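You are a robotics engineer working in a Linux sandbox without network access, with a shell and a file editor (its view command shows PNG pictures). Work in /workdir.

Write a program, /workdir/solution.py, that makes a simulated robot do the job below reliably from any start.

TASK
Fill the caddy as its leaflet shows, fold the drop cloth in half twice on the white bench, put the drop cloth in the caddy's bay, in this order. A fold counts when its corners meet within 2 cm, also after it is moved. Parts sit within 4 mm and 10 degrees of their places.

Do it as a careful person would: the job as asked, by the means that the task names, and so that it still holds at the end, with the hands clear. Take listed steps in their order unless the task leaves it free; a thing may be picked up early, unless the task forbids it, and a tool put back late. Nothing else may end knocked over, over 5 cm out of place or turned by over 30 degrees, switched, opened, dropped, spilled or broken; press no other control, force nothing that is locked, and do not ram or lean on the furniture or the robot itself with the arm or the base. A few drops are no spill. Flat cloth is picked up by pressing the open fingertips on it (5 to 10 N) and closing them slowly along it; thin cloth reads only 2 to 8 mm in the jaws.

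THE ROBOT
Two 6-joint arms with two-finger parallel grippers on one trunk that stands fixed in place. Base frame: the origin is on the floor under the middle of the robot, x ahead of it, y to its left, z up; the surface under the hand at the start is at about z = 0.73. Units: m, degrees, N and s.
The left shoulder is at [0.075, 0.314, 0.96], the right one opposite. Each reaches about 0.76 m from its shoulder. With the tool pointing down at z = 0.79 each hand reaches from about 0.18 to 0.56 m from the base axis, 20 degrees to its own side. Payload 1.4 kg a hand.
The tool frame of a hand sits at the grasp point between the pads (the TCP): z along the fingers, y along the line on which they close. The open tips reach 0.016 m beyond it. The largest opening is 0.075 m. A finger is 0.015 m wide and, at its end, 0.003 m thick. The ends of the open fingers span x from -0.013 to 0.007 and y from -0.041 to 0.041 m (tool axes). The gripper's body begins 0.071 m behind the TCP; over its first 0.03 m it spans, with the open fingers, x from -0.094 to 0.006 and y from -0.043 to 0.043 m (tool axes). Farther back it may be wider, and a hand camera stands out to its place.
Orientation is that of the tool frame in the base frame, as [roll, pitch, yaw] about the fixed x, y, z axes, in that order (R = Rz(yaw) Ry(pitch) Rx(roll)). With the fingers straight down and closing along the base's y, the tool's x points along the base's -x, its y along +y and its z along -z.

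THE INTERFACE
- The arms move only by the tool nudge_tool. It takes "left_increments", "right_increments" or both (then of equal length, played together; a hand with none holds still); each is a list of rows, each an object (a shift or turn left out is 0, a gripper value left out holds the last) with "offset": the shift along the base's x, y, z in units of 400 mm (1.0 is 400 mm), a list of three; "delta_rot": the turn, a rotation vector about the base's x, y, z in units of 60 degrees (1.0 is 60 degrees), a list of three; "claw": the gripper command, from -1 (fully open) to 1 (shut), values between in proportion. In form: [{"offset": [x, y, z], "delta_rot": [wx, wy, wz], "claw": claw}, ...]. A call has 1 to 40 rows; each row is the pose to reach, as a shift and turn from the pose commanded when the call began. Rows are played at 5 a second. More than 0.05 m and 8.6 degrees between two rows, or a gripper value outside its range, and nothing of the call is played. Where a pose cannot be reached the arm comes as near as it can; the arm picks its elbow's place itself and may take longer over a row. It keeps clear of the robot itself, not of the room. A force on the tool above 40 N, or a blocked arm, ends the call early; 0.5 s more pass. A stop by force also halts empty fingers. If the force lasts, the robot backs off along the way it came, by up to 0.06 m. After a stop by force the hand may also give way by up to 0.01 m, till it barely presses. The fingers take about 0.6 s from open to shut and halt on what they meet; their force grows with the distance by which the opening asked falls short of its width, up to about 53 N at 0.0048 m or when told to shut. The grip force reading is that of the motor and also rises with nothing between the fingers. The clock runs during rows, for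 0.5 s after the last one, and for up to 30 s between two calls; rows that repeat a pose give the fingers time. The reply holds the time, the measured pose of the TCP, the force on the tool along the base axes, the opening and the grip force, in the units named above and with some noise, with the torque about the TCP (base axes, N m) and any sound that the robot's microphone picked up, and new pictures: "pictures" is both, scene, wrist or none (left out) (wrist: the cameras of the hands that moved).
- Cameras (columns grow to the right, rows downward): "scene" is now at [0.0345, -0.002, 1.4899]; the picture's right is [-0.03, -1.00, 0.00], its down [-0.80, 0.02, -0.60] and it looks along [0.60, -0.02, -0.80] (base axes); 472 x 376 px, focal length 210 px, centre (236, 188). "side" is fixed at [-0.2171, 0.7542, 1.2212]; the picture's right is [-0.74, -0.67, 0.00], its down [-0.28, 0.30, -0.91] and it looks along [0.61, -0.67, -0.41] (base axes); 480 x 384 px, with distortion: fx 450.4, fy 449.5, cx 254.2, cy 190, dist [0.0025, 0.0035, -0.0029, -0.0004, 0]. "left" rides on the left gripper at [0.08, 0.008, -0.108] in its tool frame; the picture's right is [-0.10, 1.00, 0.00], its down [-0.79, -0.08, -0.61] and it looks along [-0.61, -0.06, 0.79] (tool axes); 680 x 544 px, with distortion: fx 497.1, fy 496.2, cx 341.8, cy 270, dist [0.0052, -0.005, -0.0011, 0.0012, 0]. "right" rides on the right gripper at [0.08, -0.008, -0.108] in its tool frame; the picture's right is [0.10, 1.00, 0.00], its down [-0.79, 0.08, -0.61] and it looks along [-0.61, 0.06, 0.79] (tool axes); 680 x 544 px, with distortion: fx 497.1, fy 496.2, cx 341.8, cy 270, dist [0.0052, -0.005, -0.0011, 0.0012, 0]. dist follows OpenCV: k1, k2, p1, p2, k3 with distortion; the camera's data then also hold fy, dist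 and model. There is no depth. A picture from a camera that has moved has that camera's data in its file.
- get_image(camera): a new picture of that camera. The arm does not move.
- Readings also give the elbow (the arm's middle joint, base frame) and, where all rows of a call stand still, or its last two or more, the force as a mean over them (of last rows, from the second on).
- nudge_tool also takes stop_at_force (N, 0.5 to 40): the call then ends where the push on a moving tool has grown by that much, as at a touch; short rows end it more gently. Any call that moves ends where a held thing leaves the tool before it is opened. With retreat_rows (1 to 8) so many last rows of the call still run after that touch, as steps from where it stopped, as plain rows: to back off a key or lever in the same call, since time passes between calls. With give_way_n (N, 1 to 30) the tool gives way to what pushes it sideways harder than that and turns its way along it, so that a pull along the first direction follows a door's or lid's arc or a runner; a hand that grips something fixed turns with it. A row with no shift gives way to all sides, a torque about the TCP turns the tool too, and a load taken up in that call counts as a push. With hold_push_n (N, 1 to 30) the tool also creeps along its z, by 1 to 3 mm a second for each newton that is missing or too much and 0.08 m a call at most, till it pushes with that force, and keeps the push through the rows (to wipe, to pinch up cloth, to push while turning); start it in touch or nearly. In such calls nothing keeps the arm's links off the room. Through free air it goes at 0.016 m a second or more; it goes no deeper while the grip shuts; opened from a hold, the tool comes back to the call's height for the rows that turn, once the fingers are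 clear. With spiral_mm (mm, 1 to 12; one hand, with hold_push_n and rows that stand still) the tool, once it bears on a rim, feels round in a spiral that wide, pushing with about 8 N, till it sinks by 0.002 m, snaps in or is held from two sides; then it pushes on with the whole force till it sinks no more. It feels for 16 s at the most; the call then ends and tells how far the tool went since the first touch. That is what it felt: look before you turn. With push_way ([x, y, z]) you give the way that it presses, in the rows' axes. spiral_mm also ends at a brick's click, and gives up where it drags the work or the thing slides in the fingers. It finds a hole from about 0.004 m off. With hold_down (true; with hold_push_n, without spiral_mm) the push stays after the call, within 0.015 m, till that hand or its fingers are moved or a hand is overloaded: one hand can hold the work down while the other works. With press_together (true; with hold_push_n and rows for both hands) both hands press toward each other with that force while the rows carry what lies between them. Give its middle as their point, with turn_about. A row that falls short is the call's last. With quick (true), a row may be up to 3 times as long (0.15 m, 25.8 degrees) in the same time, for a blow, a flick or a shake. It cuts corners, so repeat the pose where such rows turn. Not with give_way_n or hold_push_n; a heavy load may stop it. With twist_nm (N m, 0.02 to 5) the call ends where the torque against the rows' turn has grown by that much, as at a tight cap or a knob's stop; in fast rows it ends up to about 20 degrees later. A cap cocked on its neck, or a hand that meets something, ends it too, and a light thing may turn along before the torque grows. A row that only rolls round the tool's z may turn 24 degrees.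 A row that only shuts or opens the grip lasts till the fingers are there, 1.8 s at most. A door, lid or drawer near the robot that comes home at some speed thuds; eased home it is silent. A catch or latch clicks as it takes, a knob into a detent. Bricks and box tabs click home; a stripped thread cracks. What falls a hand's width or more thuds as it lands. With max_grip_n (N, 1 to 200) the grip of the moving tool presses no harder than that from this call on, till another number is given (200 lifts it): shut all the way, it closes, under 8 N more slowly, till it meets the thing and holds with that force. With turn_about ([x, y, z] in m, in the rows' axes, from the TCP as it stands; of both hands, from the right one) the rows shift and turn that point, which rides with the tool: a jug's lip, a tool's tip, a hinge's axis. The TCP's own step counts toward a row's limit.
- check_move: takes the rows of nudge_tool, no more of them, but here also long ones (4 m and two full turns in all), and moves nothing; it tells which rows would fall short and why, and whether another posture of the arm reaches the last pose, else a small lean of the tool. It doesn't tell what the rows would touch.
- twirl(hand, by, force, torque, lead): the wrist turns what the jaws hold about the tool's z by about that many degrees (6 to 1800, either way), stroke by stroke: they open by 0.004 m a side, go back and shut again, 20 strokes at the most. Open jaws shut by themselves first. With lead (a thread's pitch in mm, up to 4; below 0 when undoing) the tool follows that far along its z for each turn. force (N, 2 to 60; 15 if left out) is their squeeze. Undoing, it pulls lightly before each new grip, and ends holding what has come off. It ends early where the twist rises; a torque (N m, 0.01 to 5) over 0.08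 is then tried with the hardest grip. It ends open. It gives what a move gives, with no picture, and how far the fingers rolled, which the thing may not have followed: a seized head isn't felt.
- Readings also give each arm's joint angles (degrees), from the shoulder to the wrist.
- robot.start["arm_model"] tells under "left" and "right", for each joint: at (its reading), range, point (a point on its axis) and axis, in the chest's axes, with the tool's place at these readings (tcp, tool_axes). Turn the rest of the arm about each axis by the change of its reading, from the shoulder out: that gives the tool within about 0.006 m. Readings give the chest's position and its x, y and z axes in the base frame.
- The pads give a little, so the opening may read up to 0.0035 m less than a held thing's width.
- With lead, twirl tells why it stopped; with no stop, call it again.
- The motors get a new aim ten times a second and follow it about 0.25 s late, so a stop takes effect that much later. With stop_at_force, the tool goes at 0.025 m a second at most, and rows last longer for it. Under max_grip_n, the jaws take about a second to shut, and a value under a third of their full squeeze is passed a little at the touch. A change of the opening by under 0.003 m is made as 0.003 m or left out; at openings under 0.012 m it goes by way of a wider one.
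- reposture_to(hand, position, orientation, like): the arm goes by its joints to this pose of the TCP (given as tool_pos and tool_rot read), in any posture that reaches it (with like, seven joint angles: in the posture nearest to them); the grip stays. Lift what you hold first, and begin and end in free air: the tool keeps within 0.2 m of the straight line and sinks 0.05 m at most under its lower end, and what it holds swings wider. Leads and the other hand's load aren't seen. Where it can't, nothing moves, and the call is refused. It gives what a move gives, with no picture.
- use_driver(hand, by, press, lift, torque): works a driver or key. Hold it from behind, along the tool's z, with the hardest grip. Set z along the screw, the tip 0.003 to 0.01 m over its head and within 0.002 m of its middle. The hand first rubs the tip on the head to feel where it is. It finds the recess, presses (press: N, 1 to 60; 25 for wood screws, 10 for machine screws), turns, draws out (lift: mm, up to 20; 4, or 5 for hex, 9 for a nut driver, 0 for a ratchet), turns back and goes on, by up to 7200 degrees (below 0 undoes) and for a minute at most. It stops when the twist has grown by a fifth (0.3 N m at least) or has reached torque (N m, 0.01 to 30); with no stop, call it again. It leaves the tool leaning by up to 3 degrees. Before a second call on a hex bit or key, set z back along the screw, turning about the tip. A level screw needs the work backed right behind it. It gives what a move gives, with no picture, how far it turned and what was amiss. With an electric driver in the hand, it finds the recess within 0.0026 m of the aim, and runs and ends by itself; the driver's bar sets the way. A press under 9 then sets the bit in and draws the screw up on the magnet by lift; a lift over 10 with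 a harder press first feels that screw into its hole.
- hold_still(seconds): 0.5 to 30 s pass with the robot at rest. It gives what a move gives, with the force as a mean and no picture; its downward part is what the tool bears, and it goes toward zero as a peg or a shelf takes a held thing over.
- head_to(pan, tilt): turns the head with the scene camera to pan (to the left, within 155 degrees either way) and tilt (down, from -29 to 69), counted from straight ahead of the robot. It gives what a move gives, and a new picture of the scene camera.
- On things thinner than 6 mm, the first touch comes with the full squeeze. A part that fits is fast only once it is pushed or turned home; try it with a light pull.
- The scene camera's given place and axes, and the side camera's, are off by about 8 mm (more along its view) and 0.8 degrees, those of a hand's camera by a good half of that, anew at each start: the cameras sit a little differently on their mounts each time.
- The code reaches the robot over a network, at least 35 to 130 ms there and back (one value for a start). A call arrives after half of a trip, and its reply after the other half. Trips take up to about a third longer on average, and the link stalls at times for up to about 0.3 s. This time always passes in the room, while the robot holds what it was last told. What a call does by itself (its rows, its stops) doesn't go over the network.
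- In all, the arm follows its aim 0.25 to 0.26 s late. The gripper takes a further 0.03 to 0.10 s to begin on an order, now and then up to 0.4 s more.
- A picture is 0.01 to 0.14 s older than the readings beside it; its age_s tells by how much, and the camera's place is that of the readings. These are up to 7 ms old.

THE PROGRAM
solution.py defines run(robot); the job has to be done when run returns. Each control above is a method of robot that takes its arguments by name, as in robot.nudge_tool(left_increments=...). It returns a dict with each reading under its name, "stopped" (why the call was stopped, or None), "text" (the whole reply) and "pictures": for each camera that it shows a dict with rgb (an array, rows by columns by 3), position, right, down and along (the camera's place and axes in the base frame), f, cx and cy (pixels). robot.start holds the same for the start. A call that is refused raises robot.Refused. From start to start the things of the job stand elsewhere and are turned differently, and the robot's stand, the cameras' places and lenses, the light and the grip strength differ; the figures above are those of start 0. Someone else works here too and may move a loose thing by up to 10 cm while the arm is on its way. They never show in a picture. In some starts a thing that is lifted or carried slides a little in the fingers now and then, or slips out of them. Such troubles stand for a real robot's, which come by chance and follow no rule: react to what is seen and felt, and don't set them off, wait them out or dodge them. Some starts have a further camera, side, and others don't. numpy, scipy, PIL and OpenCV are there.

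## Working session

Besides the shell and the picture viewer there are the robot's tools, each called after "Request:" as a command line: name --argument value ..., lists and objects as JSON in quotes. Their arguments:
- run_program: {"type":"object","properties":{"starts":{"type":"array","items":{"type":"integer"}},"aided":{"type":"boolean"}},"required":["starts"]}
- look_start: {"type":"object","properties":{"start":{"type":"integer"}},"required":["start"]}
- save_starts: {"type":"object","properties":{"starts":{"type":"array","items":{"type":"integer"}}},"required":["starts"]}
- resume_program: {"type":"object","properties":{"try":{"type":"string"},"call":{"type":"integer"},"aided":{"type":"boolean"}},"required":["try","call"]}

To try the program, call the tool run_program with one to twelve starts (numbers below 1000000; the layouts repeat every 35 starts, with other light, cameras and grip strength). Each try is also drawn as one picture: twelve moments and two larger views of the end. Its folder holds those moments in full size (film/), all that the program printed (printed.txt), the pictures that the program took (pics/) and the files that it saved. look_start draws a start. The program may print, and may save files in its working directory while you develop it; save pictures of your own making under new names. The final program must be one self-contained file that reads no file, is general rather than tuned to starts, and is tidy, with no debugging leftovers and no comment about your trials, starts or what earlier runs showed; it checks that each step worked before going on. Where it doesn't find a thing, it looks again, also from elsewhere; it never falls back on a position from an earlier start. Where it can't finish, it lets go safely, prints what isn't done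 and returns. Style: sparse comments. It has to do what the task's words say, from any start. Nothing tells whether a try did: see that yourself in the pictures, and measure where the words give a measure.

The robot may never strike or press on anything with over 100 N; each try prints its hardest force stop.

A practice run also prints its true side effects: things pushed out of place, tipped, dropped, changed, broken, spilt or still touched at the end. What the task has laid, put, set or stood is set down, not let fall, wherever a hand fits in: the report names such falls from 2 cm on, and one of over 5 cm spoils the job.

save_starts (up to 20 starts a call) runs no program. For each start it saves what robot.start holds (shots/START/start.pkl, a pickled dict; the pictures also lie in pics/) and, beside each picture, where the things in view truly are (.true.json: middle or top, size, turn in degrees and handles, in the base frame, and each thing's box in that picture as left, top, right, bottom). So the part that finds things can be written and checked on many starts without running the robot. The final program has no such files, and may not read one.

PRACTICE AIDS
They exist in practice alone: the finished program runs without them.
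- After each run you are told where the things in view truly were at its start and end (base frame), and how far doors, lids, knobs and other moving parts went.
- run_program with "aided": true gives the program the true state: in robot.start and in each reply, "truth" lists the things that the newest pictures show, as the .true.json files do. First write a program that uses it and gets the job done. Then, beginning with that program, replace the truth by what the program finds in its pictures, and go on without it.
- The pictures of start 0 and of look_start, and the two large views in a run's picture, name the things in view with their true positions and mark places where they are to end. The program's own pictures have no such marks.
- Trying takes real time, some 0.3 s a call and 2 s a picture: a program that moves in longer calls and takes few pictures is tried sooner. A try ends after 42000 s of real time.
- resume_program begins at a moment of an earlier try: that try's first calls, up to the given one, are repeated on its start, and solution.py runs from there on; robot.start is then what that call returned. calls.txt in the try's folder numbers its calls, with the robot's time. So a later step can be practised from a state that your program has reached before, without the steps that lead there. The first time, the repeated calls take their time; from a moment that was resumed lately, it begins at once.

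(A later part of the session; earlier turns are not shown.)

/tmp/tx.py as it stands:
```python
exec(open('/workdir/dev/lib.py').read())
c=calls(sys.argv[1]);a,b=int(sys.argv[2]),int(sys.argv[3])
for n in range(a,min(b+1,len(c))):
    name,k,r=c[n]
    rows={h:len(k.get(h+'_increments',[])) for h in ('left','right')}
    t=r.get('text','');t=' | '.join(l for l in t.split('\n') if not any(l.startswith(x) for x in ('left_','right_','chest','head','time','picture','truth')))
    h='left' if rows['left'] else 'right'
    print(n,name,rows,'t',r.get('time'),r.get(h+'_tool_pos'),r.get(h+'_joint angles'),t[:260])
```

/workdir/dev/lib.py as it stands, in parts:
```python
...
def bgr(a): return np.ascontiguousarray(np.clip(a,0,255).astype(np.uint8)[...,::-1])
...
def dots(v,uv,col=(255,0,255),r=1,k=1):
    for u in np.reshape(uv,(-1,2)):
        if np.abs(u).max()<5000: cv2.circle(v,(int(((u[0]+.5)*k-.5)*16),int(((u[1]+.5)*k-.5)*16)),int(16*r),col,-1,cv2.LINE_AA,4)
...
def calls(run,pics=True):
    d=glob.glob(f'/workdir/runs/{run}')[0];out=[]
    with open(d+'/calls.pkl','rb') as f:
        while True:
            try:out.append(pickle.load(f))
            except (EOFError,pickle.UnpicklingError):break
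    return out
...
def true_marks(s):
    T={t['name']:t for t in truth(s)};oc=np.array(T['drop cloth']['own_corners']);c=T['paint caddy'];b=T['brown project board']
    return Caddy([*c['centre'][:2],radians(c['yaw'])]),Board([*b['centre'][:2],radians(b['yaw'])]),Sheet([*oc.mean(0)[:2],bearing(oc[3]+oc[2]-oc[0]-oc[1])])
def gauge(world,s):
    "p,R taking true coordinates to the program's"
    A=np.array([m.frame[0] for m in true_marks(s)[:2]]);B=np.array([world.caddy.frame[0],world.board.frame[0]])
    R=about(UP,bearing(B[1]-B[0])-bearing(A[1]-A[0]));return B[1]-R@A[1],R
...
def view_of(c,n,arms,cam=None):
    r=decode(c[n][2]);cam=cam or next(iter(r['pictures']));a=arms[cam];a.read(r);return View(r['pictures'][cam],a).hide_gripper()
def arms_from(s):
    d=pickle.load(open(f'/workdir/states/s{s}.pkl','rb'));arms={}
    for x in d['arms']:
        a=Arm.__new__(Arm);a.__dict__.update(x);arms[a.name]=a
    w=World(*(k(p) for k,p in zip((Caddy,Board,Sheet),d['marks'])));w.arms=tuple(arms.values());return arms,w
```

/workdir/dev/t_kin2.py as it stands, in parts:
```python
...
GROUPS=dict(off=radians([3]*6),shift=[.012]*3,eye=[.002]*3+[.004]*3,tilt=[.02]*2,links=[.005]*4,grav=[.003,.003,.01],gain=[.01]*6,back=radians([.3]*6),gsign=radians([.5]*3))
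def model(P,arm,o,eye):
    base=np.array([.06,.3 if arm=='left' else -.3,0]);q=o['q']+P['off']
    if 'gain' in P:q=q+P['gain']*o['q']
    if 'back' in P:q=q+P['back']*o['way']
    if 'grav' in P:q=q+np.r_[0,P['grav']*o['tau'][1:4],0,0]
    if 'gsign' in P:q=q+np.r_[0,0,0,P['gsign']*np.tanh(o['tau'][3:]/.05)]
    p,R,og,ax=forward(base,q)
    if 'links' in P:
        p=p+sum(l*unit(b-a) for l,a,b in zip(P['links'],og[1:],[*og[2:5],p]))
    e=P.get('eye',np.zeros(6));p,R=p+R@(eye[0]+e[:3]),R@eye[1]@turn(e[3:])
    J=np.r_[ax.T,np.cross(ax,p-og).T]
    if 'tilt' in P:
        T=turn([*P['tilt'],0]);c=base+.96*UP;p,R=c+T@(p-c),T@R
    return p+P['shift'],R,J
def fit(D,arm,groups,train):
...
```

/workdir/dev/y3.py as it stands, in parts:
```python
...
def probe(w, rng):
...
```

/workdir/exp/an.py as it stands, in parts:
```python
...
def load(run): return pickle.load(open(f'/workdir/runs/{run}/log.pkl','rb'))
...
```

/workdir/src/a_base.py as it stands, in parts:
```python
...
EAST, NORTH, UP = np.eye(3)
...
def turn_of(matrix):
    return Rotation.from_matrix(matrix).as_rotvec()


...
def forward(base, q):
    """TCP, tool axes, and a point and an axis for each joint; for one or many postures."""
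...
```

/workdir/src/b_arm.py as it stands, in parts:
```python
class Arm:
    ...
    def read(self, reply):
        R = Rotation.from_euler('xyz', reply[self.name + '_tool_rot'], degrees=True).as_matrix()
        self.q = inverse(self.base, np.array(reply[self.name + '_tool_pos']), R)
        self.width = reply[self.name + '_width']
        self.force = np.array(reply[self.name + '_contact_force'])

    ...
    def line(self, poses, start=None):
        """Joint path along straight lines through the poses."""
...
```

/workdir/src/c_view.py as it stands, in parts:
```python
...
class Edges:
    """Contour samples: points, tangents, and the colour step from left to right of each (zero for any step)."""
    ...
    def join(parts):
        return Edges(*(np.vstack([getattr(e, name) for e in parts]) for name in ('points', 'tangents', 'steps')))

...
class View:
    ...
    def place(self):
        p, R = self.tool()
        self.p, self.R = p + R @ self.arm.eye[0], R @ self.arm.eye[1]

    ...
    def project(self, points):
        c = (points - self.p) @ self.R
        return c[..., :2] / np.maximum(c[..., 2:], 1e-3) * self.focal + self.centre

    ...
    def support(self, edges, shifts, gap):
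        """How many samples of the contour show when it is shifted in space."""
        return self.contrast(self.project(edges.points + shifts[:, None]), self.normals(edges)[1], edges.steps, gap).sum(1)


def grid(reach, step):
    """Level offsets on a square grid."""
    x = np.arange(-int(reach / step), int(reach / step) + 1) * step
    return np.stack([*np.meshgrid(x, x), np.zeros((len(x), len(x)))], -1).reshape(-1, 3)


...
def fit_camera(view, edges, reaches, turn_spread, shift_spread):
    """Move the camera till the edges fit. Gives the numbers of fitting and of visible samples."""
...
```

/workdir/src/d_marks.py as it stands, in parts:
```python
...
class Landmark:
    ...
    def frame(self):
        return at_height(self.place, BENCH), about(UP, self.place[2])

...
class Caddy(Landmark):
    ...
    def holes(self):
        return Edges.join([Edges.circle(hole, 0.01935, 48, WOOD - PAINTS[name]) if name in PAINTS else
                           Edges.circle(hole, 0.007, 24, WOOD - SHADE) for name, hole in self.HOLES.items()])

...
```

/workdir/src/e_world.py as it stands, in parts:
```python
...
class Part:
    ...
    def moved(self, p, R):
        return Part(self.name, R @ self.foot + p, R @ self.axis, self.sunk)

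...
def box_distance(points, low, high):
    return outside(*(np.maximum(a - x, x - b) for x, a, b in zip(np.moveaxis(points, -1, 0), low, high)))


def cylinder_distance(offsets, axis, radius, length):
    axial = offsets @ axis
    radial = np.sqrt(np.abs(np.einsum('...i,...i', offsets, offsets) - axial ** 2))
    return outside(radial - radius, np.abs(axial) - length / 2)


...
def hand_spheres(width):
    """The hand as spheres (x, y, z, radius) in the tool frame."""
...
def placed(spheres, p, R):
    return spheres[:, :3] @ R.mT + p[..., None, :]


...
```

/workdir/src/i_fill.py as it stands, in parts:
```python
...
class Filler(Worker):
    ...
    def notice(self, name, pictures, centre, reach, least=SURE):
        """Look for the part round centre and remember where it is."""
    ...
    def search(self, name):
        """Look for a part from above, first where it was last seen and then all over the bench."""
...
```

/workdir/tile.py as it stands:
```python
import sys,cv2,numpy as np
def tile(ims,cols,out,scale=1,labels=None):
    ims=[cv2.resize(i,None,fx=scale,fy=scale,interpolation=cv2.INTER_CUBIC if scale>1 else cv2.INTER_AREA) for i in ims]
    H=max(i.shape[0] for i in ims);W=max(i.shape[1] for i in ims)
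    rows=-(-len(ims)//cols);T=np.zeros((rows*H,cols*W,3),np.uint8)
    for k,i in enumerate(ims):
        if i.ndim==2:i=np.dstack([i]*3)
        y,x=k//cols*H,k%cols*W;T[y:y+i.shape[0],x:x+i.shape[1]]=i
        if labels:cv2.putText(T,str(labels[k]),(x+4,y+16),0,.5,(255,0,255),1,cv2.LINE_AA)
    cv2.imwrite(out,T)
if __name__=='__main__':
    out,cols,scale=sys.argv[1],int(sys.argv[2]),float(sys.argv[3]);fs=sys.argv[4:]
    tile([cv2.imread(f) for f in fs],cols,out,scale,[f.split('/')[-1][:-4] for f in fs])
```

```bash
cd /workdir; export OMP_NUM_THREADS=1; cat > /tmp/k4.py <<'E'
__name__='x'
exec(open('/workdir/dev/t_kin2.py').read())
GROUPS['tilt']=[.015]*2
for s in map(int,sys.argv[1:]):
  D=pickle.load(open(f'/workdir/v/kin{s}.pkl','rb'))
  for arm in ('left','right'):
    Pa,V,chi,ea=fit(D,arm,['off','shift','tilt','back'],lambda o:True)
    good=(chi<6)&np.array([o['run']=='016' for o in V])
    if good.sum()<2:continue
    P0,_,_,e0=fit(D,arm,['off','shift'],lambda o:o['run']=='005');P1,_,_,e1=fit(D,arm,['off','shift','tilt'],lambda o:o['run']=='005')
    m=lambda e:(1000*np.abs(e[good]).max(0)).round(0)
    print(s,arm[0],good.sum(),'plain',m(e0),'tilt',m(e1),'all',m(ea),'tilt005',P1['tilt'],'tiltall',Pa['tilt'],'off2',np.degrees(Pa['off'][:4]).round(1),'shift',(1000*Pa['shift']).round(0),flush=True)
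E
python /tmp/k4.py 0 1 2 3 4 5 > /tmp/k1.txt & python /tmp/k4.py 6 7 9 12 13 16 > /tmp/k2.txt; wait; cat /tmp/k1.txt /tmp/k2.txt
```

```text
0 l 11 plain [ 5.  3. 10.] tilt [ 6.  4. 11.] all [3. 3. 4.] tilt005 [-0.0078 -0.011 ] tiltall [ 0.0098 -0.0199] off2 [ 0.3  0.5  0.6 -1.4] shift [ 1.  7. -1.]
0 r 28 plain [6. 4. 2.] tilt [7. 3. 3.] all [2. 2. 2.] tilt005 [ 0.0113 -0.0034] tiltall [ 0.0091 -0.0056] off2 [-0.7  1.3  0.2 -4.8] shift [-14.   6.   6.]
1 l 5 plain [ 5.  9. 11.] tilt [ 4.  9. 11.] all [11.  5.  8.] tilt005 [-0.0053 -0.0017] tiltall [ 0.0088 -0.0175] off2 [-0.3  0.2  2.1 -1.3] shift [8. 8. 3.]
1 r 25 plain [11. 11.  4.] tilt [13.  7.  3.] all [12.  4.  2.] tilt005 [-0.0011 -0.0154] tiltall [-0.0009 -0.0166] off2 [-0.4  0.   0.3  0.1] shift [ 4.  4. -4.]
2 l 13 plain [3. 3. 6.] tilt [ 6.  3. 14.] all [3. 3. 6.] tilt005 [-0.0074  0.016 ] tiltall [ 0.008  -0.0135] off2 [-0.8  0.3  1.  -3.8] shift [-8.  4.  3.]
2 r 20 plain [ 6.  6. 16.] tilt [4. 4. 7.] all [3. 3. 5.] tilt005 [-0.001  -0.0256] tiltall [-0.0008 -0.0249] off2 [-0.3 -0.   1.7  0.8] shift [12.  5. -6.]
3 l 12 plain [9. 9. 9.] tilt [9. 8. 9.] all [5. 4. 6.] tilt005 [-0.0035 -0.0105] tiltall [ 0.0035 -0.0168] off2 [-0.4  0.1  2.  -3.4] shift [-8. 12.  4.]
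3 r 20 plain [7. 6. 5.] tilt [5. 6. 7.] all [2. 3. 2.] tilt005 [ 0.0098 -0.0103] tiltall [ 0.0026 -0.0204] off2 [-0.4  1.1  0.8  0.9] shift [-0.  8. -2.]
4 l 7 plain [2. 8. 8.] tilt [3. 8. 8.] all [3. 3. 2.] tilt005 [-0.0087 -0.0116] tiltall [ 0.0018 -0.0221] off2 [-0.5  1.3  0.3 -1.7] shift [6. 9. 2.]
4 r 20 plain [ 3. 11.  6.] tilt [3. 9. 4.] all [2. 7. 2.] tilt005 [-0.0022 -0.0139] tiltall [ 0.0081 -0.0275] off2 [ 0.5  1.8  0.3 -0.4] shift [ 7.  5. -1.]
5 l 2 plain [0. 8. 3.] tilt [1. 8. 3.] all [0. 3. 0.] tilt005 [-0.0024 -0.0074] tiltall [ 0.0029 -0.0065] off2 [-0.8  0.5 -0.1 -1.2] shift [ 8. -2.  1.]
6 l 5 plain [5. 4. 2.] tilt [4. 3. 3.] all [1. 1. 2.] tilt005 [ 0.0014 -0.0067] tiltall [ 0.0049 -0.0084] off2 [ 0.1 -0.3  1.3 -0.8] shift [3. 0. 0.]
6 r 23 plain [6. 4. 1.] tilt [6. 4. 2.] all [2. 2. 2.] tilt005 [ 0.0065 -0.011 ] tiltall [-0.0016 -0.0058] off2 [ 0.3 -0.1  1.   1.1] shift [10.  1. -1.]
7 l 11 plain [5. 5. 8.] tilt [ 6.  5. 10.] all [2. 4. 3.] tilt005 [-0.0102 -0.0083] tiltall [ 0.0063 -0.0212] off2 [1.  0.3 0.7 4. ] shift [ 9.  6. -5.]
7 r 11 plain [ 2.  5. 13.] tilt [2. 3. 6.] all [3. 2. 4.] tilt005 [-0.0131 -0.0089] tiltall [-0.0069 -0.0118] off2 [ 1.  -0.8  1.2 -1.7] shift [-3. 12. -3.]
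9 l 8 plain [4. 7. 6.] tilt [3. 7. 6.] all [2. 4. 3.] tilt005 [-0.0014  0.002 ] tiltall [-0.0051 -0.0153] off2 [-0.6  0.3 -0.2 -2.7] shift [-13.   5.  -4.]
9 r 21 plain [ 3.  6. 11.] tilt [ 3.  5. 10.] all [2. 1. 3.] tilt005 [-0.0016 -0.0035] tiltall [-0.0092 -0.0108] off2 [-0.6 -0.7  0.7 -0.5] shift [-5.  0. -6.]
12 l 5 plain [1. 2. 6.] tilt [1. 2. 6.] all [1. 1. 1.] tilt005 [-0.0038 -0.0053] tiltall [-0.0018 -0.0184] off2 [-0.7  1.3 -0.2  0.9] shift [ 9. -0. -1.]
12 r 23 plain [3. 4. 2.] tilt [2. 5. 2.] all [4. 2. 2.] tilt005 [-0.004  -0.0079] tiltall [-0.0003 -0.0185] off2 [-0.  -0.  -0.4 -3.1] shift [-11.   3.  -8.]
13 l 15 plain [4. 3. 6.] tilt [2. 4. 8.] all [2. 3. 2.] tilt005 [-0.0076 -0.0085] tiltall [ 0.008  -0.0049] off2 [-0.1 -0.3  0.6  1. ] shift [ 2.  8. -4.]
13 r 30 plain [5. 4. 3.] tilt [5. 3. 3.] all [3. 2. 2.] tilt005 [ 0.0063 -0.013 ] tiltall [ 0.004  -0.0092] off2 [-0.6  0.9  0.5 -0.2] shift [-2. 10.  1.]
16 l 10 plain [ 5.  6. 16.] tilt [ 5.  5. 13.] all [3. 4. 7.] tilt005 [-0.0053 -0.0122] tiltall [ 0.009  -0.0233] off2 [ 0.2 -0.1  1.4  0.8] shift [17.  3. -4.]
16 r 15 plain [17. 10.  6.] tilt [12. 11. 11.] all [3. 4. 3.] tilt005 [ 0.0125 -0.0109] tiltall [ 0.0015 -0.0156] off2 [ 0.8  0.7 -0.4 -4. ] shift [-5.  3. -4.]
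```

```bash
cd /workdir; cat dev/sheet.py; python /tmp/tx.py 016_start16 21 26 | cut -c1-420 | head -60; cat runs/016_start16/calls.txt | sed -n 18,30p | cut -c1-200
```

```text
# sheet.py run cam calls... -> /tmp/s.png ; cam may be a list like side,left ; crop via env CROP=x0,y0,x1,y1 (side/scene), K scale
exec(open('/workdir/dev/lib.py').read())
run,cams=sys.argv[1],sys.argv[2].split(',');C=calls(run);want=[int(x) for x in sys.argv[3:]]
crop=[int(x) for x in os.environ['CROP'].split(',')] if 'CROP' in os.environ else None
W=int(os.environ.get('W',400));ims=[]
for i in want:
    for j in range(i,len(C)):
        p=C[j][2].get('pictures') or {}
        hit=[c for c in cams if c in p]
        if hit:
            for c in hit:
                im=cv2.imdecode(p[c]['rgb'],1)[...,::-1]
                if crop: im=im[crop[1]:crop[3],crop[0]:crop[2]]
                im=cv2.resize(im,(W,int(W*im.shape[0]/im.shape[1])),interpolation=cv2.INTER_CUBIC if W>im.shape[1] else cv2.INTER_AREA).copy()
                cv2.putText(im,f'{j} {c}',(4,16),0,.5,(0,0,255),2);ims.append(im)
            break
n=int(os.environ.get('N',4));h=max(i.shape[0] for i in ims)
out=np.zeros((h*((len(ims)+n-1)//n),W*n,3),np.uint8)
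for k,im in enumerate(ims): out[h*(k//n):h*(k//n)+im.shape[0],W*(k%n):W*(k%n+1)]=im
cv2.imwrite(os.environ.get('O','/tmp/s.png'),out)
21 nudge_tool {'left': 20, 'right': 0} t 63.1 [0.3032, -0.2031, 0.8201] [64.0, 45.6, 0.0, 85.3, 7.9, 91.3, 7.7] left joints allow a turn about the tool's z of: [130.0, -110.0]
22 nudge_tool {'left': 5, 'right': 0} t 65.2 [0.3036, -0.203, 0.8022] [64.1, 47.1, 0.0, 87.7, 3.0, 91.7, 7.8] left joints allow a turn about the tool's z of: [130.0, -110.0]
23 nudge_tool {'left': 5, 'right': 0} t 67.0 [0.3035, -0.2032, 0.7993] [64.0, 47.5, 0.0, 87.7, 2.6, 91.6, 7.8] left joints allow a turn about the tool's z of: [130.0, -110.0]
24 nudge_tool {'left': 2, 'right': 0} t 68.0 [0.3041, -0.2035, 0.8011] [64.0, 47.3, 0.0, 87.7, 2.6, 91.7, 7.8] left joints allow a turn about the tool's z of: [130.0, -110.0]
25 nudge_tool {'left': 3, 'right': 0} t 69.5 [0.304, -0.2036, 0.801] [64.1, 47.3, 0.0, 87.7, 2.6, 91.8, 7.8] left joints allow a turn about the tool's z of: [130.0, -110.0]
26 nudge_tool {'left': 8, 'right': 0} t 71.7 [0.2831, -0.1625, 0.8294] [64.2, 35.6, 0.0, 101.1, 1.4, 91.9, 7.9] left joints allow a turn about the tool's z of: [130.0, -110.0]
18 54.3 s nudge_tool
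19 56.0 s nudge_tool
20 58.0 s nudge_tool
21 63.1 s nudge_tool
22 65.2 s nudge_tool
23 67.0 s nudge_tool
24 68.0 s nudge_tool
25 69.5 s nudge_tool
26 71.7 s nudge_tool
27 94.8 s nudge_tool
28 101.0 s nudge_tool
29 115.5 s nudge_tool
30 123.0 s nudge_tool
```

```bash
cd /workdir; W=500 N=3 python dev/sheet.py 016_start16 left,right 21 22 26 27 28 30
```

```text
(no output)
```

View /tmp/s.png

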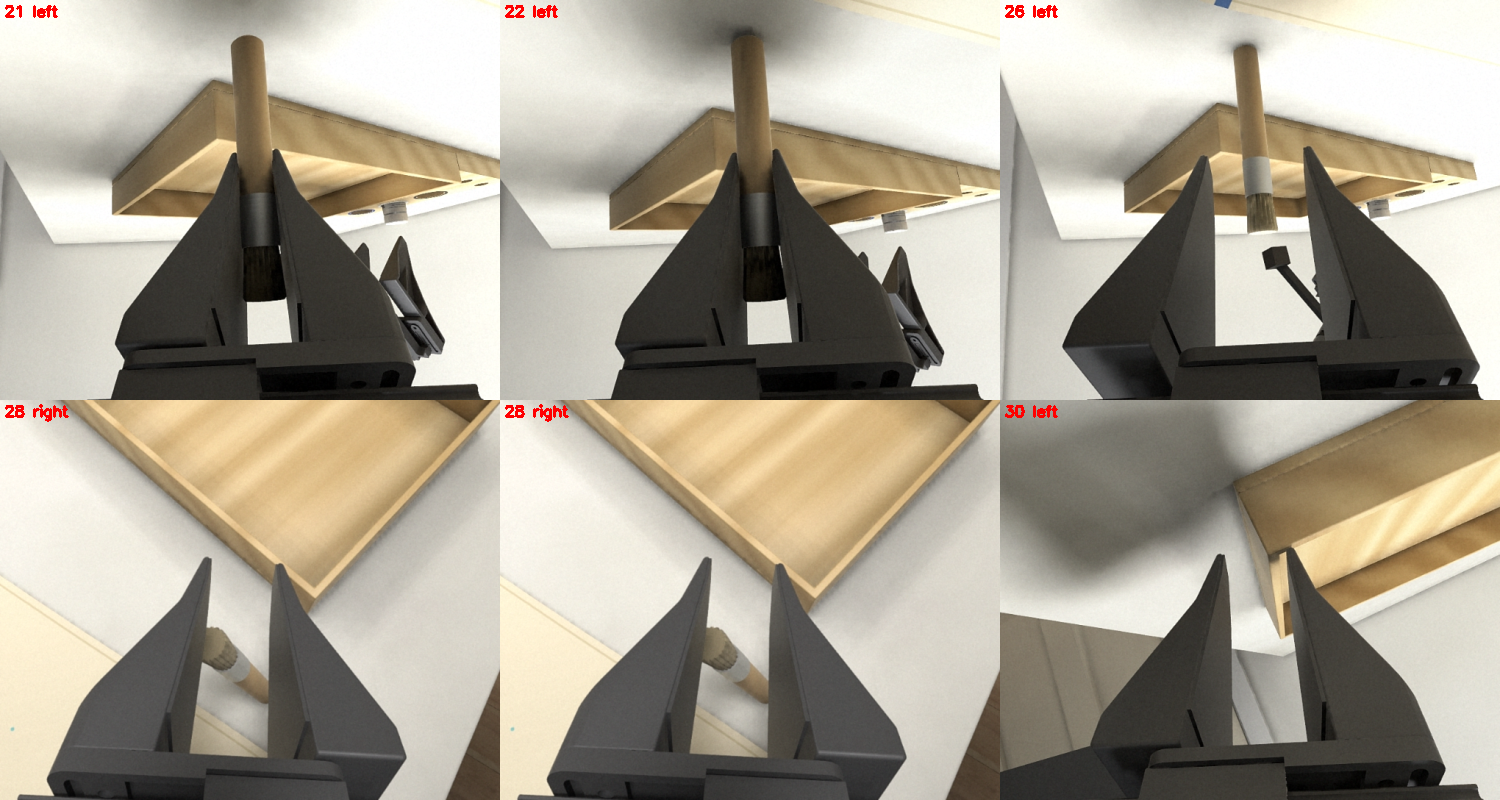

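```bash
cd /workdir; python - <<'E'
exec(open('/workdir/dev/lib.py').read())
c=calls('016_start5')
for n in (8,9,10):print(n,c[n][2]['text'][:330].replace('\n',' | '))
ims=[]
for run,n in (('016_start5',3),('016_start5',7),('016_start5',8),('016_start12',32),('016_start13',81),('016_start7',2)):
    p=next(iter(calls(run)[n][2]['pictures'].values()));im=cv2.imdecode(p['rgb'],1)[...,::-1].copy();cv2.putText(im,f'{run} {n}',(4,20),0,.6,(0,0,255),2);ims.append(cv2.resize(im,(520,416),interpolation=cv2.INTER_AREA))
cv2.imwrite('/tmp/s.png',np.vstack([np.hstack(ims[:3]),np.hstack(ims[3:])]))
E
```

```text
8 time: 55.1 | left_tool_pos: [0.2655, 0.1166, 0.8546] | left_tool_rot: [148.5, 42.2, -157.0] | left_contact_force: [-3.6, 2.9, 0.3] | left_wrist_torque: [-0.01, 0.07, 0.1] | left_width: 0.029 | left_grip_force: 25.3 | left_joint angles: [57.7, 33.4, 0.0, 101.3, 79.1, 130.5, 105.9] | left_elbow: [0.1479, 0.1599, 1.1801] | left hand out of reach, ap
9 time: 56.3 | left_tool_pos: [0.2675, 0.1136, 0.8545] | left_tool_rot: [149.1, 42.3, -156.7] | left_contact_force: [-3.2, 4.2, 1.4] | left_wrist_torque: [-0.07, 0.03, 0.08] | left_width: 0.029 | left_grip_force: 25.5 | left_joint angles: [57.7, 33.7, 0.0, 100.6, 79.1, 130.6, 105.9] | left_elbow: [0.1488, 0.1589, 1.18] | left hand out of reach, app
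10 time: 57.1 | left_tool_pos: [0.2676, 0.1136, 0.8545] | left_tool_rot: [149.1, 42.3, -156.7] | left_contact_force: [-2.2, 3.5, 1.2] | left_wrist_torque: [-0.02, 0.03, 0.04] | left_width: 0.029 | left_grip_force: 25.5 | left_joint angles: [57.7, 33.7, 0.0, 100.6, 79.1, 130.6, 105.9] | left_elbow: [0.1488, 0.1589, 1.18] | left hand out of reach, app
```

View /tmp/s.png

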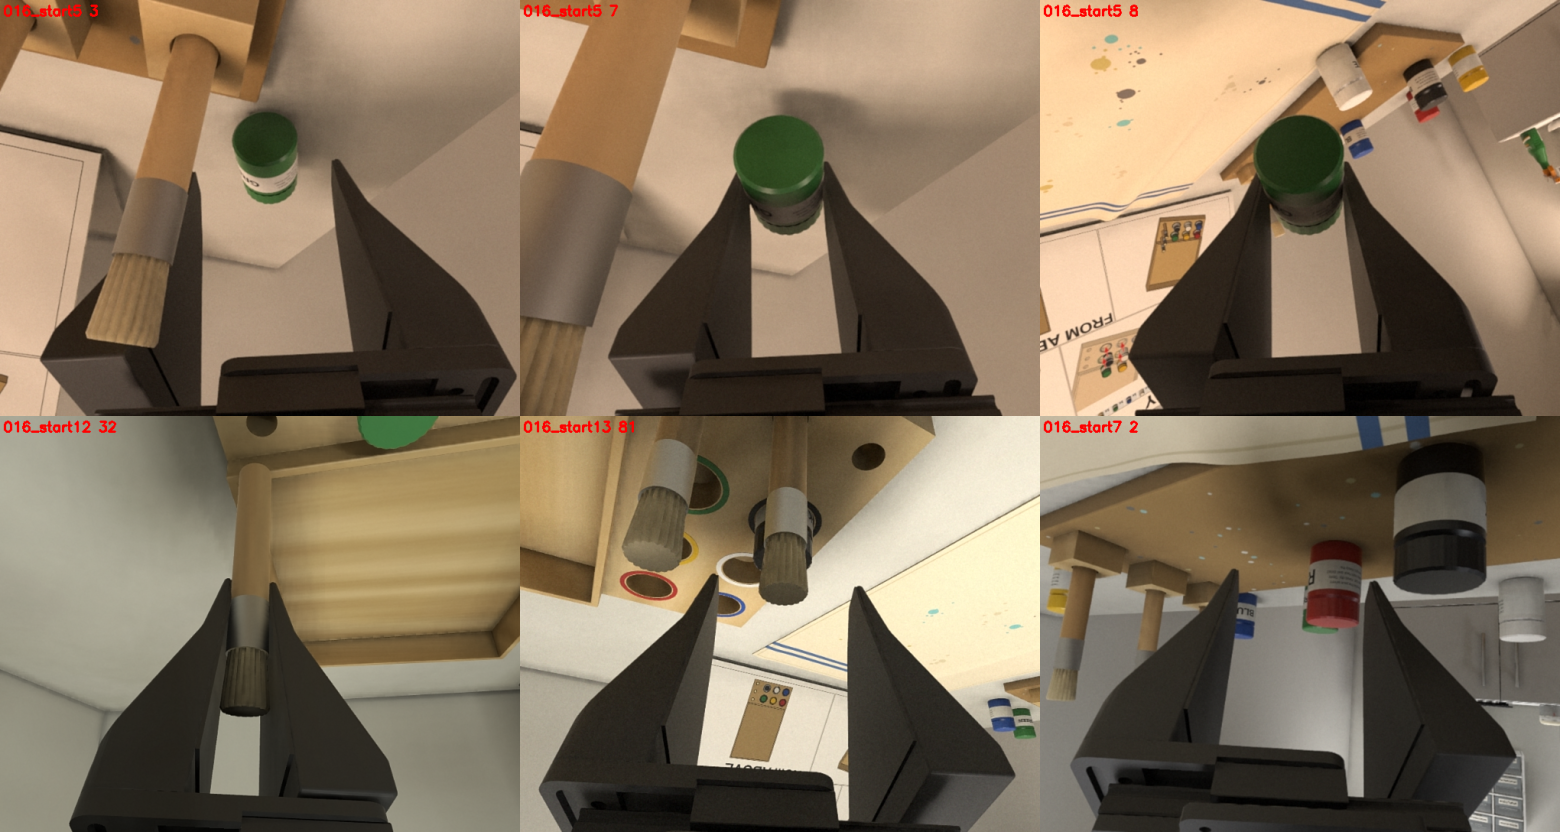

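```bash
cd /workdir
python - <<'E'
exec(open('/workdir/dev/lib.py').read())
c=calls('016_start5')
t=c[8][2]['text'];print(t[t.find('left hand out'):][:600])
import collections,re
C=collections.Counter()
for s in (7,12):
    P=pickle.load(open(f'/workdir/runs/016_start{s}/probe.pkl','rb'))
    for h,q,t in P:C[re.sub(r'[-\d.]+','#',t)[:260]]+=1
for k,v in C.most_common(12):print(v,k)
print(P[3][2]);print(P[5][2])
E
```

```text
left hand out of reach, approached as far as the arm can: row 22 (row 22: the arm would meet the robot's body; short by 0.031 m and 0.0 degrees)
right_tool_pos: [0.1574, -0.6029, 0.9825]
right_tool_rot: [179.1, 5.7, 106.8]
right_contact_force: [0.6, -1.0, -0.5]
right_wrist_torque: [-0.07, 0.05, -0.06]
right_width: 0.0749
right_grip_force: 0.1
right_joint angles: [-72.7, 14.4, 0.0, 87.0, 72.8, 89.1, 0.5]
right_elbow: [0.086, -0.3821, 1.2159]
left joints allow a turn about the tool's z of: [170.0, -10.0]
chest position: [0.0, -0.0001, 0.96]
chest axes: [[1.0, 0.0, 0.0], [0.0, 1.0, 0.0], [0.0, 0.
77 every row is in reach
12 right hand would fall short: row # (row #: the arm would meet the robot's body; short by # m and # degrees; no clear posture reaches the last pose from here)
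10 left hand would fall short: row # (row #: the arm would meet the robot's body; short by # m and # degrees; no clear posture reaches the last pose from here; it does with the tool turned by [#, #, #] degrees about the base axes)
10 left hand would fall short: row #, # (row #: the arm would meet the robot's body; short by # m and # degrees; another posture of the arm reaches the last pose)
8 left hand would fall short: row # (row #: the arm would meet the robot's body; short by # m and # degrees; no clear posture reaches the last pose from here)
8 left hand would fall short: row #, # (row #: the arm would meet the robot's body; short by # m and # degrees; no clear posture reaches the last pose from here; it does with the tool turned by [#, #, #] degrees about the base axes)
8 right hand would fall short: row #, # (row #: joint # at its end (# is at the shoulder); short by # m and # degrees; no clear posture reaches the last pose from here; it does with the tool turned by [#, #, #] degrees about the base axes)
8 right hand would fall short: row # (row #: the arm would meet the robot's body; short by # m and # degrees; no clear posture reaches the last pose from here; it does with the tool turned by [#, #, #] degrees about the base axes)
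7 left hand would fall short: row #, # (row #: the arm would meet the robot's body; short by # m and # degrees; no clear posture reaches the last pose from here)
7 right hand would fall short: row #, # (row #: the arm would meet the robot's body; short by # m and # degrees; no clear posture reaches the last pose from here; it does with the tool turned by [#, #, #] degrees about the base axes)
7 right hand would fall short: row #, # (row #: the arm would meet the robot's body; short by # m and # degrees; another posture of the arm reaches the last pose)
3 left hand would fall short: row #, # (row #: joint # at its end (# is at the shoulder); short by # m and # degrees; no clear posture reaches the last pose from here; it does with the tool turned by [#, #, #] degrees about the base axes)
every row is in reach
every row is in reach
```

```bash
cd /workdir; cat > /tmp/pr.py <<'E'
exec(open('/workdir/dev/lib.py').read())
import re
D=[]
for s in (7,12):
    for h,q,t in pickle.load(open(f'/workdir/runs/016_start{s}/probe.pkl','rb')):
        base=np.array([.06,.3 if h=='left' else -.3,0]);p,R=forward(base,q)[:2]
        if 'every row' in t:short=0
        elif 'short: row 2' in t and "robot's body" in t:short=float(re.search(r'short by ([\d.]+) m',t)[1])+1e-4
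        else:continue
        D.append((h,base,q,p,R,short))
sp=hand_spheres(.044)
def parts(base,p,R):
    pts=placed(sp,p,R);pl=box_distance(pts,(-1,-.405,.79),(.167,.405,.86))-sp[:,3];sh=cylinder_distance(pts-base-1.05*UP,UP,.09,.4)-sp[:,3]
    return pl.min(),sh.min(),pl.argmin(),pts[pl.argmin()]
if __name__=='__main__':
  print(len(D))
  for h,base,q,p,R,short in D:
    e=p+[short,0,0];a=parts(base,e,R)
    if short or min(a[:2])<.002:print(h[0],'short %.0f'%(1000*short),'plate %.0f sh %.0f'%(1000*a[0],1000*a[1]),(1000*sp[a[2]]).round(0),a[3].round(3),np.degrees(q).round(0))
  c=calls('016_start5');arms,W=arms_from(5);a=arms['left'];a.read(c[8][2]);print(parts(a.base,*forward(a.base,a.q)[:2]),np.degrees(a.q));print(np.array(forward(a.base,a.q)[2]))
E
python /tmp/pr.py
```

```text
115
l short 0 plate -1 sh 192 [  80.    0. -108.   24.] [0.18  0.019 0.879] [-49.  56.   2.  55. -24. -37.]
l short 7 plate 15 sh 43 [  6.  46. -52.   0.] [0.183 0.382 0.856] [ 32. -10.  64.  25.  16. -64.]
l short 28 plate 9 sh 52 [ -8. -42. -86.  17.] [0.162 0.423 0.879] [ 72.  -6.  67.  21. -45.  85.]
l short 24 plate 17 sh 13 [ 6. 22. 15.  0.] [0.177 0.419 0.785] [47. 16. 47. 40. -2. -3.]
l short 0 plate 6 sh -12 [  6.  41. -40.   0.] [0.171 0.358 0.865] [ 16. -24.  68.  30.  11. -39.]
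l short 0 plate 2 sh 65 [  80.    0. -108.   24.] [0.183 0.17  0.88 ] [-39.  46.  24.  49.  -6.  -8.]
l short 4 plate 1 sh 89 [-79. -42. -86.  17.] [0.185 0.036 0.837] [-57.  29.  35.  36.   8.  33.]
l short 0 plate -3 sh 355 [  80.    0. -108.   24.] [ 0.188 -0.162  0.843] [-70.  49. -15.  31.  45. -60.]
l short 15 plate 4 sh 27 [  6. -46. -64.   0.] [0.169 0.368 0.863] [ 41. -17.  70.  24. -19.  65.]
l short 32 plate 6 sh 73 [  80.    0. -108.   24.] [0.185 0.429 0.812] [ 32.   5.  73. -12. -25.  49.]
l short 16 plate 1 sh 96 [  6. -29.  -8.   0.] [0.169 0.099 0.794] [-40.  46.  23.  58. -19. -20.]
l short 32 plate 21 sh 61 [-33. -39. -52.   0.] [0.187 0.161 0.867] [-43.  -9.  65.  23. -14.  61.]
l short 9 plate 7 sh 25 [  6. -25.  15.   0.] [0.175 0.346 0.837] [-7.  2. 53. 51. 15. 39.]
l short 8 plate 3 sh 139 [ 6. 25. 15.  0.] [0.17  0.082 0.803] [-39.  33.  28.  48. -29. -49.]
l short 0 plate 45 sh -3 [  6. -22.  -8.   0.] [0.211 0.413 0.865] [43. -2. 46. 44. -0.  3.]
l short 11 plate 9 sh 58 [  6. -46. -52.   0.] [0.177 0.129 0.84 ] [-49.  34.  30.  52.   3.   7.]
l short 8 plate 5 sh 23 [ -8.  42. -86.  17.] [0.188 0.321 0.867] [ 15.   3.  65.  24.  -7. -49.]
r short 0 plate -3 sh 330 [  6. -41. -40.   0.] [0.165 0.121 0.847] [ 71.  58. -32.  65.  -2.  76.]
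r short 23 plate 10 sh 92 [ -8.  42. -86.  17.] [ 0.191 -0.142  0.873] [ 39.   2.  68.  -7.  44. -51.]
r short 0 plate -1 sh 81 [  6. -29.  -8.   0.] [ 0.166 -0.163  0.793] [29. 34. 38. 43. 23. 39.]
r short 3 plate 11 sh 64 [  6. -25.  15.   0.] [ 0.179 -0.399  0.844] [-51.  44.  16.  80.  14.   9.]
r short 20 plate 10 sh 31 [  6. -25.  15.   0.] [ 0.178 -0.243  0.842] [-13.  10.  52.  54.  22.  37.]
r short 0 plate 1 sh 26 [  80.    0. -108.   24.] [ 0.192 -0.302  0.823] [ -2.   2.  73. -22.  -2.   3.]
r short 37 plate 20 sh 66 [  6. -46. -52.   0.] [ 0.187 -0.409  0.85 ] [-38.  -2.  61.  31. -36.  85.]
r short 4 plate 13 sh 60 [ 6. 29. -8.  0.] [ 0.18  -0.146  0.864] [ 50.  -3.  46.  42.   8. -44.]
r short 5 plate 6 sh 38 [ 6. 25. 15.  0.] [ 0.173 -0.339  0.822] [  9.  37.  34.  64. -19. -23.]
r short 8 plate -0 sh 20 [  80.    0. -108.   24.] [ 0.191 -0.309  0.835] [  3.   9.  65.  -4.   5. -10.]
r short 9 plate 15 sh 19 [-5. 25.  8.  0.] [ 0.182 -0.203  0.861] [   1.   -9.   58.   57.   46. -110.]
r short 0 plate 7 sh -6 [  80.    0. -108.   24.] [ 0.154 -0.353  0.891] [-36.   4.  57.  21.   0.   5.]
r short 0 plate -1 sh 38 [  80.    0. -108.   24.] [ 0.159 -0.185  0.883] [43. 19. 44. 26.  1.  7.]
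l short 0 plate -7 sh 100 [-79. -42. -86.  17.] [0.177 0.078 0.797] [-56.  36.  38.  33.  18.  45.]
l short 6 plate 6 sh 47 [  80.    0. -108.   24.] [0.197 0.152 0.815] [-24.   8.  67.   9.  28. -83.]
l short 29 plate 11 sh 15 [ 6. 25. 15.  0.] [0.178 0.398 0.829] [43. 10. 44. 54. -3. -7.]
l short 0 plate -1 sh 30 [ 6. 25. 15.  0.] [0.167 0.26  0.799] [ -6.  34.  37.  56. -12. -16.]
l short 17 plate 9 sh 25 [  6.  46. -52.   0.] [0.177 0.337 0.849] [ 28.   8.  59.  35. -10. -37.]
l short 0 plate 10 sh -2 [  6. -22.   0.   0.] [0.178 0.392 0.794] [37.  7. 56. 30.  0. 26.]
l short 10 plate 4 sh 57 [  80.    0. -108.   24.] [0.187 0.424 0.814] [ 41.  -4.  73.  -9. -51.  53.]
l short 21 plate 10 sh 102 [  6. -25.  15.   0.] [0.177 0.175 0.788] [-54.  51.  15.  70.   7.   6.]
l short 0 plate 0 sh -2 [  80.    0. -108.   24.] [0.156 0.244 0.884] [-24.   5.  57.  18.  -1.  -5.]
l short 5 plate 9 sh -4 [  6.  36. -28.   0.] [0.173 0.301 0.868] [ -5. -28.  66.  44.  19. -71.]
r short 0 plate -4 sh 25 [  80.    0. -108.   24.] [ 0.187 -0.357  0.859] [-12. -19.  73.  -1.  28. -31.]
r short 5 plate 16 sh 31 [  80.    0. -108.   24.] [ 0.069 -0.445  0.856] [-65.  -2.  65.   9.  18. -41.]
r short 19 plate 9 sh 176 [  6.  36. -28.   0.] [0.174 0.032 0.865] [67. 42. -6. 66.  2.  5.]
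r short 39 plate 16 sh 78 [ -8. -42. -86.  17.] [ 0.185 -0.432  0.827] [-62.  41.  41.  43.  23.  29.]
r short 5 plate 8 sh 55 [  6. -28.   0.   0.] [ 0.175 -0.183  0.791] [17. 20. 52. 33. 19. 57.]
r short 0 plate -3 sh 161 [  80.    0. -108.   24.] [0.153 0.003 0.881] [ 64.  23.  20.  63. -43. 101.]
r short 19 plate 16 sh 45 [-42.  26. -28.   0.] [ 0.182 -0.18   0.867] [ 50.   0.  51.  51.  -7. -52.]
r short 9 plate 5 sh 262 [  6.  46. -52.   0.] [0.171 0.14  0.864] [ 68.  60. -35.  74.   3.  28.]
r short 0 plate 0 sh 98 [ 6. 25. 15.  0.] [ 0.168 -0.103  0.827] [38. 35. 20. 67. 15. 22.]
r short 10 plate 7 sh 138 [  80.    0. -108.   24.] [ 0.198 -0.057  0.797] [ 56.  28.  36.  39. -51.  95.]
r short 6 plate 4 sh 61 [  6. -25.  15.   0.] [ 0.172 -0.402  0.823] [-34.  37.  24.  70.   1.  -4.]
r short 0 plate 2 sh 272 [  80.    0. -108.   24.] [0.193 0.103 0.853] [ 57.  49.  -5.  50. -10.  83.]
r short 8 plate 1 sh 50 [ 6. 28.  0.  0.] [ 0.168 -0.291  0.791] [  9.  52.  28.  63.  -8. -12.]
r short 26 plate 11 sh 52 [ -8.  42. -86.  17.] [ 0.187 -0.204  0.88 ] [ 27. -12.  73.   9.  34. -55.]
r short 0 plate 1 sh 297 [  80.    0. -108.   24.] [0.192 0.133 0.816] [ 64.  56. -18.  61. -33.  94.]
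r short 9 plate 6 sh 50 [ -8.  42. -86.  17.] [ 0.188 -0.126  0.869] [ 48.  14.  50.  21.   5. -26.]
r short 12 plate 11 sh 23 [  6.  36. -28.   0.] [ 0.174 -0.169  0.869] [ 43. -11.  56.  34.  10. -34.]
(np.float64(-0.011175242467124402), np.float64(0.15578555328135374), np.int64(0), array([0.1761, 0.0173, 0.8691])) [ -57.7283   33.4022   11.3097   79.1225   40.4991 -105.9541]
[[ 0.06    0.3     0.    ]
 [ 0.0707  0.2831  0.96  ]
 [ 0.1483  0.1602  1.1804]
 [ 0.2638 -0.0227  1.0507]
 [ 0.2418  0.0121  0.9892]
 [ 0.2418  0.0121  0.9892]]
```

```bash
cd /workdir; cat > /tmp/pr2.py <<'E'
__name__='x'
exec(open('/tmp/pr.py').read())
X=[]
for h,base,q,p,R,short in D:
    a=parts(base,p,R);X.append((min(a[:2]),short>0,a,h,q))
X.sort(key=lambda x:x[0])
print(' '.join('%.0f%s'%(1000*x[0],'X' if x[1] else '') for x in X))
for c,bad,a,h,q in X:
    if bad and c>.003:print(h[0],'plate %.0f sh %.0f'%(1000*a[0],1000*a[1]),(1000*sp[a[2]]).round(0),a[3].round(3),np.degrees(q).round(0))
E
python /tmp/pr2.py
```

```text
-12X -12X -12 -10X -10X -10X -9X -9X -8X -8X -8X -8X -8X -7 -7X -6 -6X -5X -4 -4X -3 -3X -3X -3 -3 -3 -2 -2X -2 -2X -2X -2X -2X -2X -2X -1X -1 -1X -1 -1 -1 -0X -0X -0X 0 1 1X 1 2 2 2 3X 3 3 4 4 4 5 5 5 5 5X 6 7 7 7 7 8 8X 8 8X 9 9 9X 9 9X 10 10 10 10 10 10 11 11 12 12 12 12 12 12 13 13 13 13 13 13 13 14 15 15 15 15 16 16X 17 17 17 18 18 18 19 19 20 20 21
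r plate 5 sh 10 [-5. 25.  8.  0.] [ 0.173 -0.203  0.861] [   1.   -9.   58.   57.   46. -110.]
l plate 8 sh 38 [  6.  46. -52.   0.] [0.175 0.382 0.856] [ 32. -10.  64.  25.  16. -64.]
r plate 8 sh 62 [  6. -25.  15.   0.] [ 0.176 -0.399  0.844] [-51.  44.  16.  80.  14.   9.]
r plate 9 sh 56 [ 6. 29. -8.  0.] [ 0.176 -0.146  0.864] [ 50.  -3.  46.  42.   8. -44.]
l plate 9 sh 37 [ -8. -42. -86.  17.] [0.134 0.423 0.879] [ 72.  -6.  67.  21. -45.  85.]
r plate 16 sh 31 [  80.    0. -108.   24.] [ 0.064 -0.445  0.856] [-65.  -2.  65.   9.  18. -41.]
```

```bash
cd /workdir; export OMP_NUM_THREADS=1; sed -i "s/T=turn(\[\*P\['tilt'\],0\])/T=turn(np.r_[P['tilt']+TILT0[arm],0])/; s/^def model/TILT0={'left':np.zeros(2),'right':np.zeros(2)}\ndef model/" dev/t_kin2.py; cat > /tmp/k4.py <<'E'
__name__='x'
exec(open('/workdir/dev/t_kin2.py').read())
GROUPS['tilt']=[.004]*2;TILT0={'left':np.array([.004,-.0155]),'right':np.array([-.001,-.0155])}
for s in map(int,sys.argv[1:]):
  D=pickle.load(open(f'/workdir/v/kin{s}.pkl','rb'))
  for arm in ('left','right'):
    Pa,V,chi,ea=fit(D,arm,['off','shift','tilt','back'],lambda o:True)
    good=(chi<6)&np.array([o['run']=='016' for o in V])
    if good.sum()<2:continue
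    side=1 if arm=='left' else -1
    x=min((o for o,g in zip(V,good) if g),key=lambda o:side*o['q'][0]-.01*min(o['f'],60))
    P0,_,_,e0=fit(D,arm,['off','shift'],lambda o:o['run']=='005');P1,_,_,e1=fit(D,arm,['off','shift','tilt'],lambda o:o['run']=='005');P2,_,_,e2=fit(D,arm,['off','shift','tilt'],lambda o:o['run']=='005' or o is x)
    print(s,arm[0],good.sum(),*[(1000*np.abs(e[good]).max(0)).round(0) for e in (e0,e1,e2,ea)],'zmean',*['%.1f'%(1000*e[good,2].mean()) for e in (e0,e1,e2)],flush=True)
E
python /tmp/k4.py 0 1 2 3 4 5 > /tmp/k1.txt & python /tmp/k4.py 6 7 9 12 13 16 > /tmp/k2.txt; wait; cat /tmp/k1.txt /tmp/k2.txt
```

```text
0 l 11 [ 5.  3. 10.] [5. 4. 9.] [3. 4. 7.] [3. 3. 4.] zmean 7.3 5.1 2.3
0 r 28 [6. 4. 2.] [6. 4. 2.] [2. 3. 2.] [2. 2. 2.] zmean 0.6 0.7 -0.6
1 l 5 [ 5.  9. 11.] [ 6.  7. 10.] [7. 4. 8.] [11.  5.  8.] zmean 0.7 -0.3 0.4
1 r 25 [11. 11.  4.] [13.  7.  3.] [12.  7.  3.] [12.  4.  2.] zmean -1.9 -1.6 -1.6
2 l 13 [3. 3. 6.] [3. 4. 6.] [2. 4. 6.] [3. 3. 6.] zmean -1.0 -1.8 -2.6
2 r 20 [ 6.  6. 16.] [4. 3. 8.] [3. 3. 5.] [3. 3. 5.] zmean 4.7 2.1 0.8
3 l 12 [9. 9. 9.] [10.  6.  9.] [5. 4. 7.] [5. 4. 6.] zmean -1.1 -1.5 -0.6
3 r 20 [7. 6. 5.] [6. 5. 4.] [5. 5. 4.] [2. 3. 2.] zmean 0.8 0.2 -0.2
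4 l 7 [2. 8. 8.] [3. 7. 5.] [3. 5. 2.] [3. 3. 2.] zmean 4.0 2.3 0.7
4 r 20 [ 3. 11.  6.] [3. 9. 4.] [4. 8. 3.] [2. 7. 2.] zmean -0.9 -1.2 -1.7
5 l 2 [0. 8. 3.] [ 0. 10.  2.] [0. 5. 0.] [0. 3. 1.] zmean 2.9 1.7 0.2
6 l 5 [5. 4. 2.] [4. 2. 3.] [1. 2. 3.] [1. 2. 1.] zmean 1.2 0.9 1.6
6 r 23 [6. 4. 1.] [6. 2. 2.] [3. 2. 3.] [2. 1. 2.] zmean -0.3 -0.3 -1.1
7 l 11 [5. 5. 8.] [4. 4. 5.] [4. 4. 5.] [2. 4. 3.] zmean 0.5 -0.4 -1.1
7 r 11 [ 2.  5. 13.] [3. 2. 6.] [2. 3. 5.] [3. 2. 4.] zmean -0.7 -1.1 -1.7
9 l 8 [4. 7. 6.] [5. 5. 6.] [2. 5. 6.] [2. 4. 3.] zmean 2.5 0.4 0.2
9 r 21 [ 3.  6. 11.] [3. 4. 8.] [2. 4. 6.] [2. 1. 3.] zmean 1.0 0.6 -0.6
12 l 5 [1. 2. 6.] [1. 3. 1.] [1. 2. 1.] [1. 1. 1.] zmean 3.8 1.1 0.9
12 r 23 [3. 4. 2.] [2. 5. 2.] [2. 3. 3.] [4. 2. 2.] zmean -0.1 0.0 -0.6
13 l 15 [4. 3. 6.] [4. 3. 4.] [3. 2. 2.] [2. 3. 2.] zmean 3.4 1.8 0.4
13 r 30 [5. 4. 3.] [5. 3. 3.] [5. 2. 2.] [3. 2. 2.] zmean -0.8 -1.0 -0.2
16 l 10 [ 5.  6. 16.] [4. 4. 9.] [4. 5. 7.] [3. 4. 7.] zmean 4.4 1.8 -0.2
16 r 15 [17. 10.  6.] [14.  9.  6.] [6. 7. 7.] [3. 4. 3.] zmean -2.0 -2.2 -1.9
```

```bash
cd /workdir; cat > /tmp/fs.py <<'E'
exec(open('/workdir/dev/lib.py').read())
def lines():
    T,Rm=Caddy.TOP,Caddy.RIM;L=[]
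    def loop(pts,close=True):
        for a,b in zip(pts,pts[1:]+pts[:close]):L.append(Edges.line(a,b,int(norm(np.subtract(a,b))/.004),0))
    loop([(-.104,-.078,T),(-.104,-.188,T),(.104,-.188,T),(.104,-.078,T)])
    loop([(-.105,-.078,Rm),(-.105,.188,Rm),(.105,.188,Rm),(.105,-.078,Rm)])
    loop([(-.1,-.073,Rm),(-.1,.183,Rm),(.1,.183,Rm),(.1,-.073,Rm)])
    return Edges.join(L)
ims=[]
for s,n in ((12,32),(13,79),(0,22),(9,20),(6,52),(2,43)):
    arms,W=arms_from(s);c=calls(f'016_start{s}')
    while 'right' not in (c[n][2].get('pictures') or {}):n+=1
    v=view_of(c,n,arms,'right');gp,gR=gauge(W,s);m=true_marks(s)[0];cd=Caddy([*(gR@m.frame[0]+gp)[:2],m.place[2]+turn_of(gR)[2]])
    v.hidden[215:]=1
    E=Edges.join([cd.holes(),lines()]).moved(*cd.frame);H=cd.holes().moved(*cd.frame);sh=grid(.008,.001);v.p=v.p-sh[v.support(H,sh,4).argmax()]
    print(fit_camera(v,H if s!=12 else E,(8,5,3,2),.008,.005))
    im=bgr(v.image)[:260];dots(im,v.project(lines().moved(*cd.frame).points),r=.9);ims.append(im)
cv2.imwrite('/tmp/s.png',np.vstack([np.hstack(ims[i:i+2]) for i in (0,2,4)]))
E
python /tmp/fs.py
```

```text
(np.int64(81), np.int64(167))
(np.int64(123), np.int64(225))
(np.int64(154), np.int64(174))
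(np.int64(169), np.int64(191))
(np.int64(0), np.int64(0))
(np.int64(65), np.int64(83))
```

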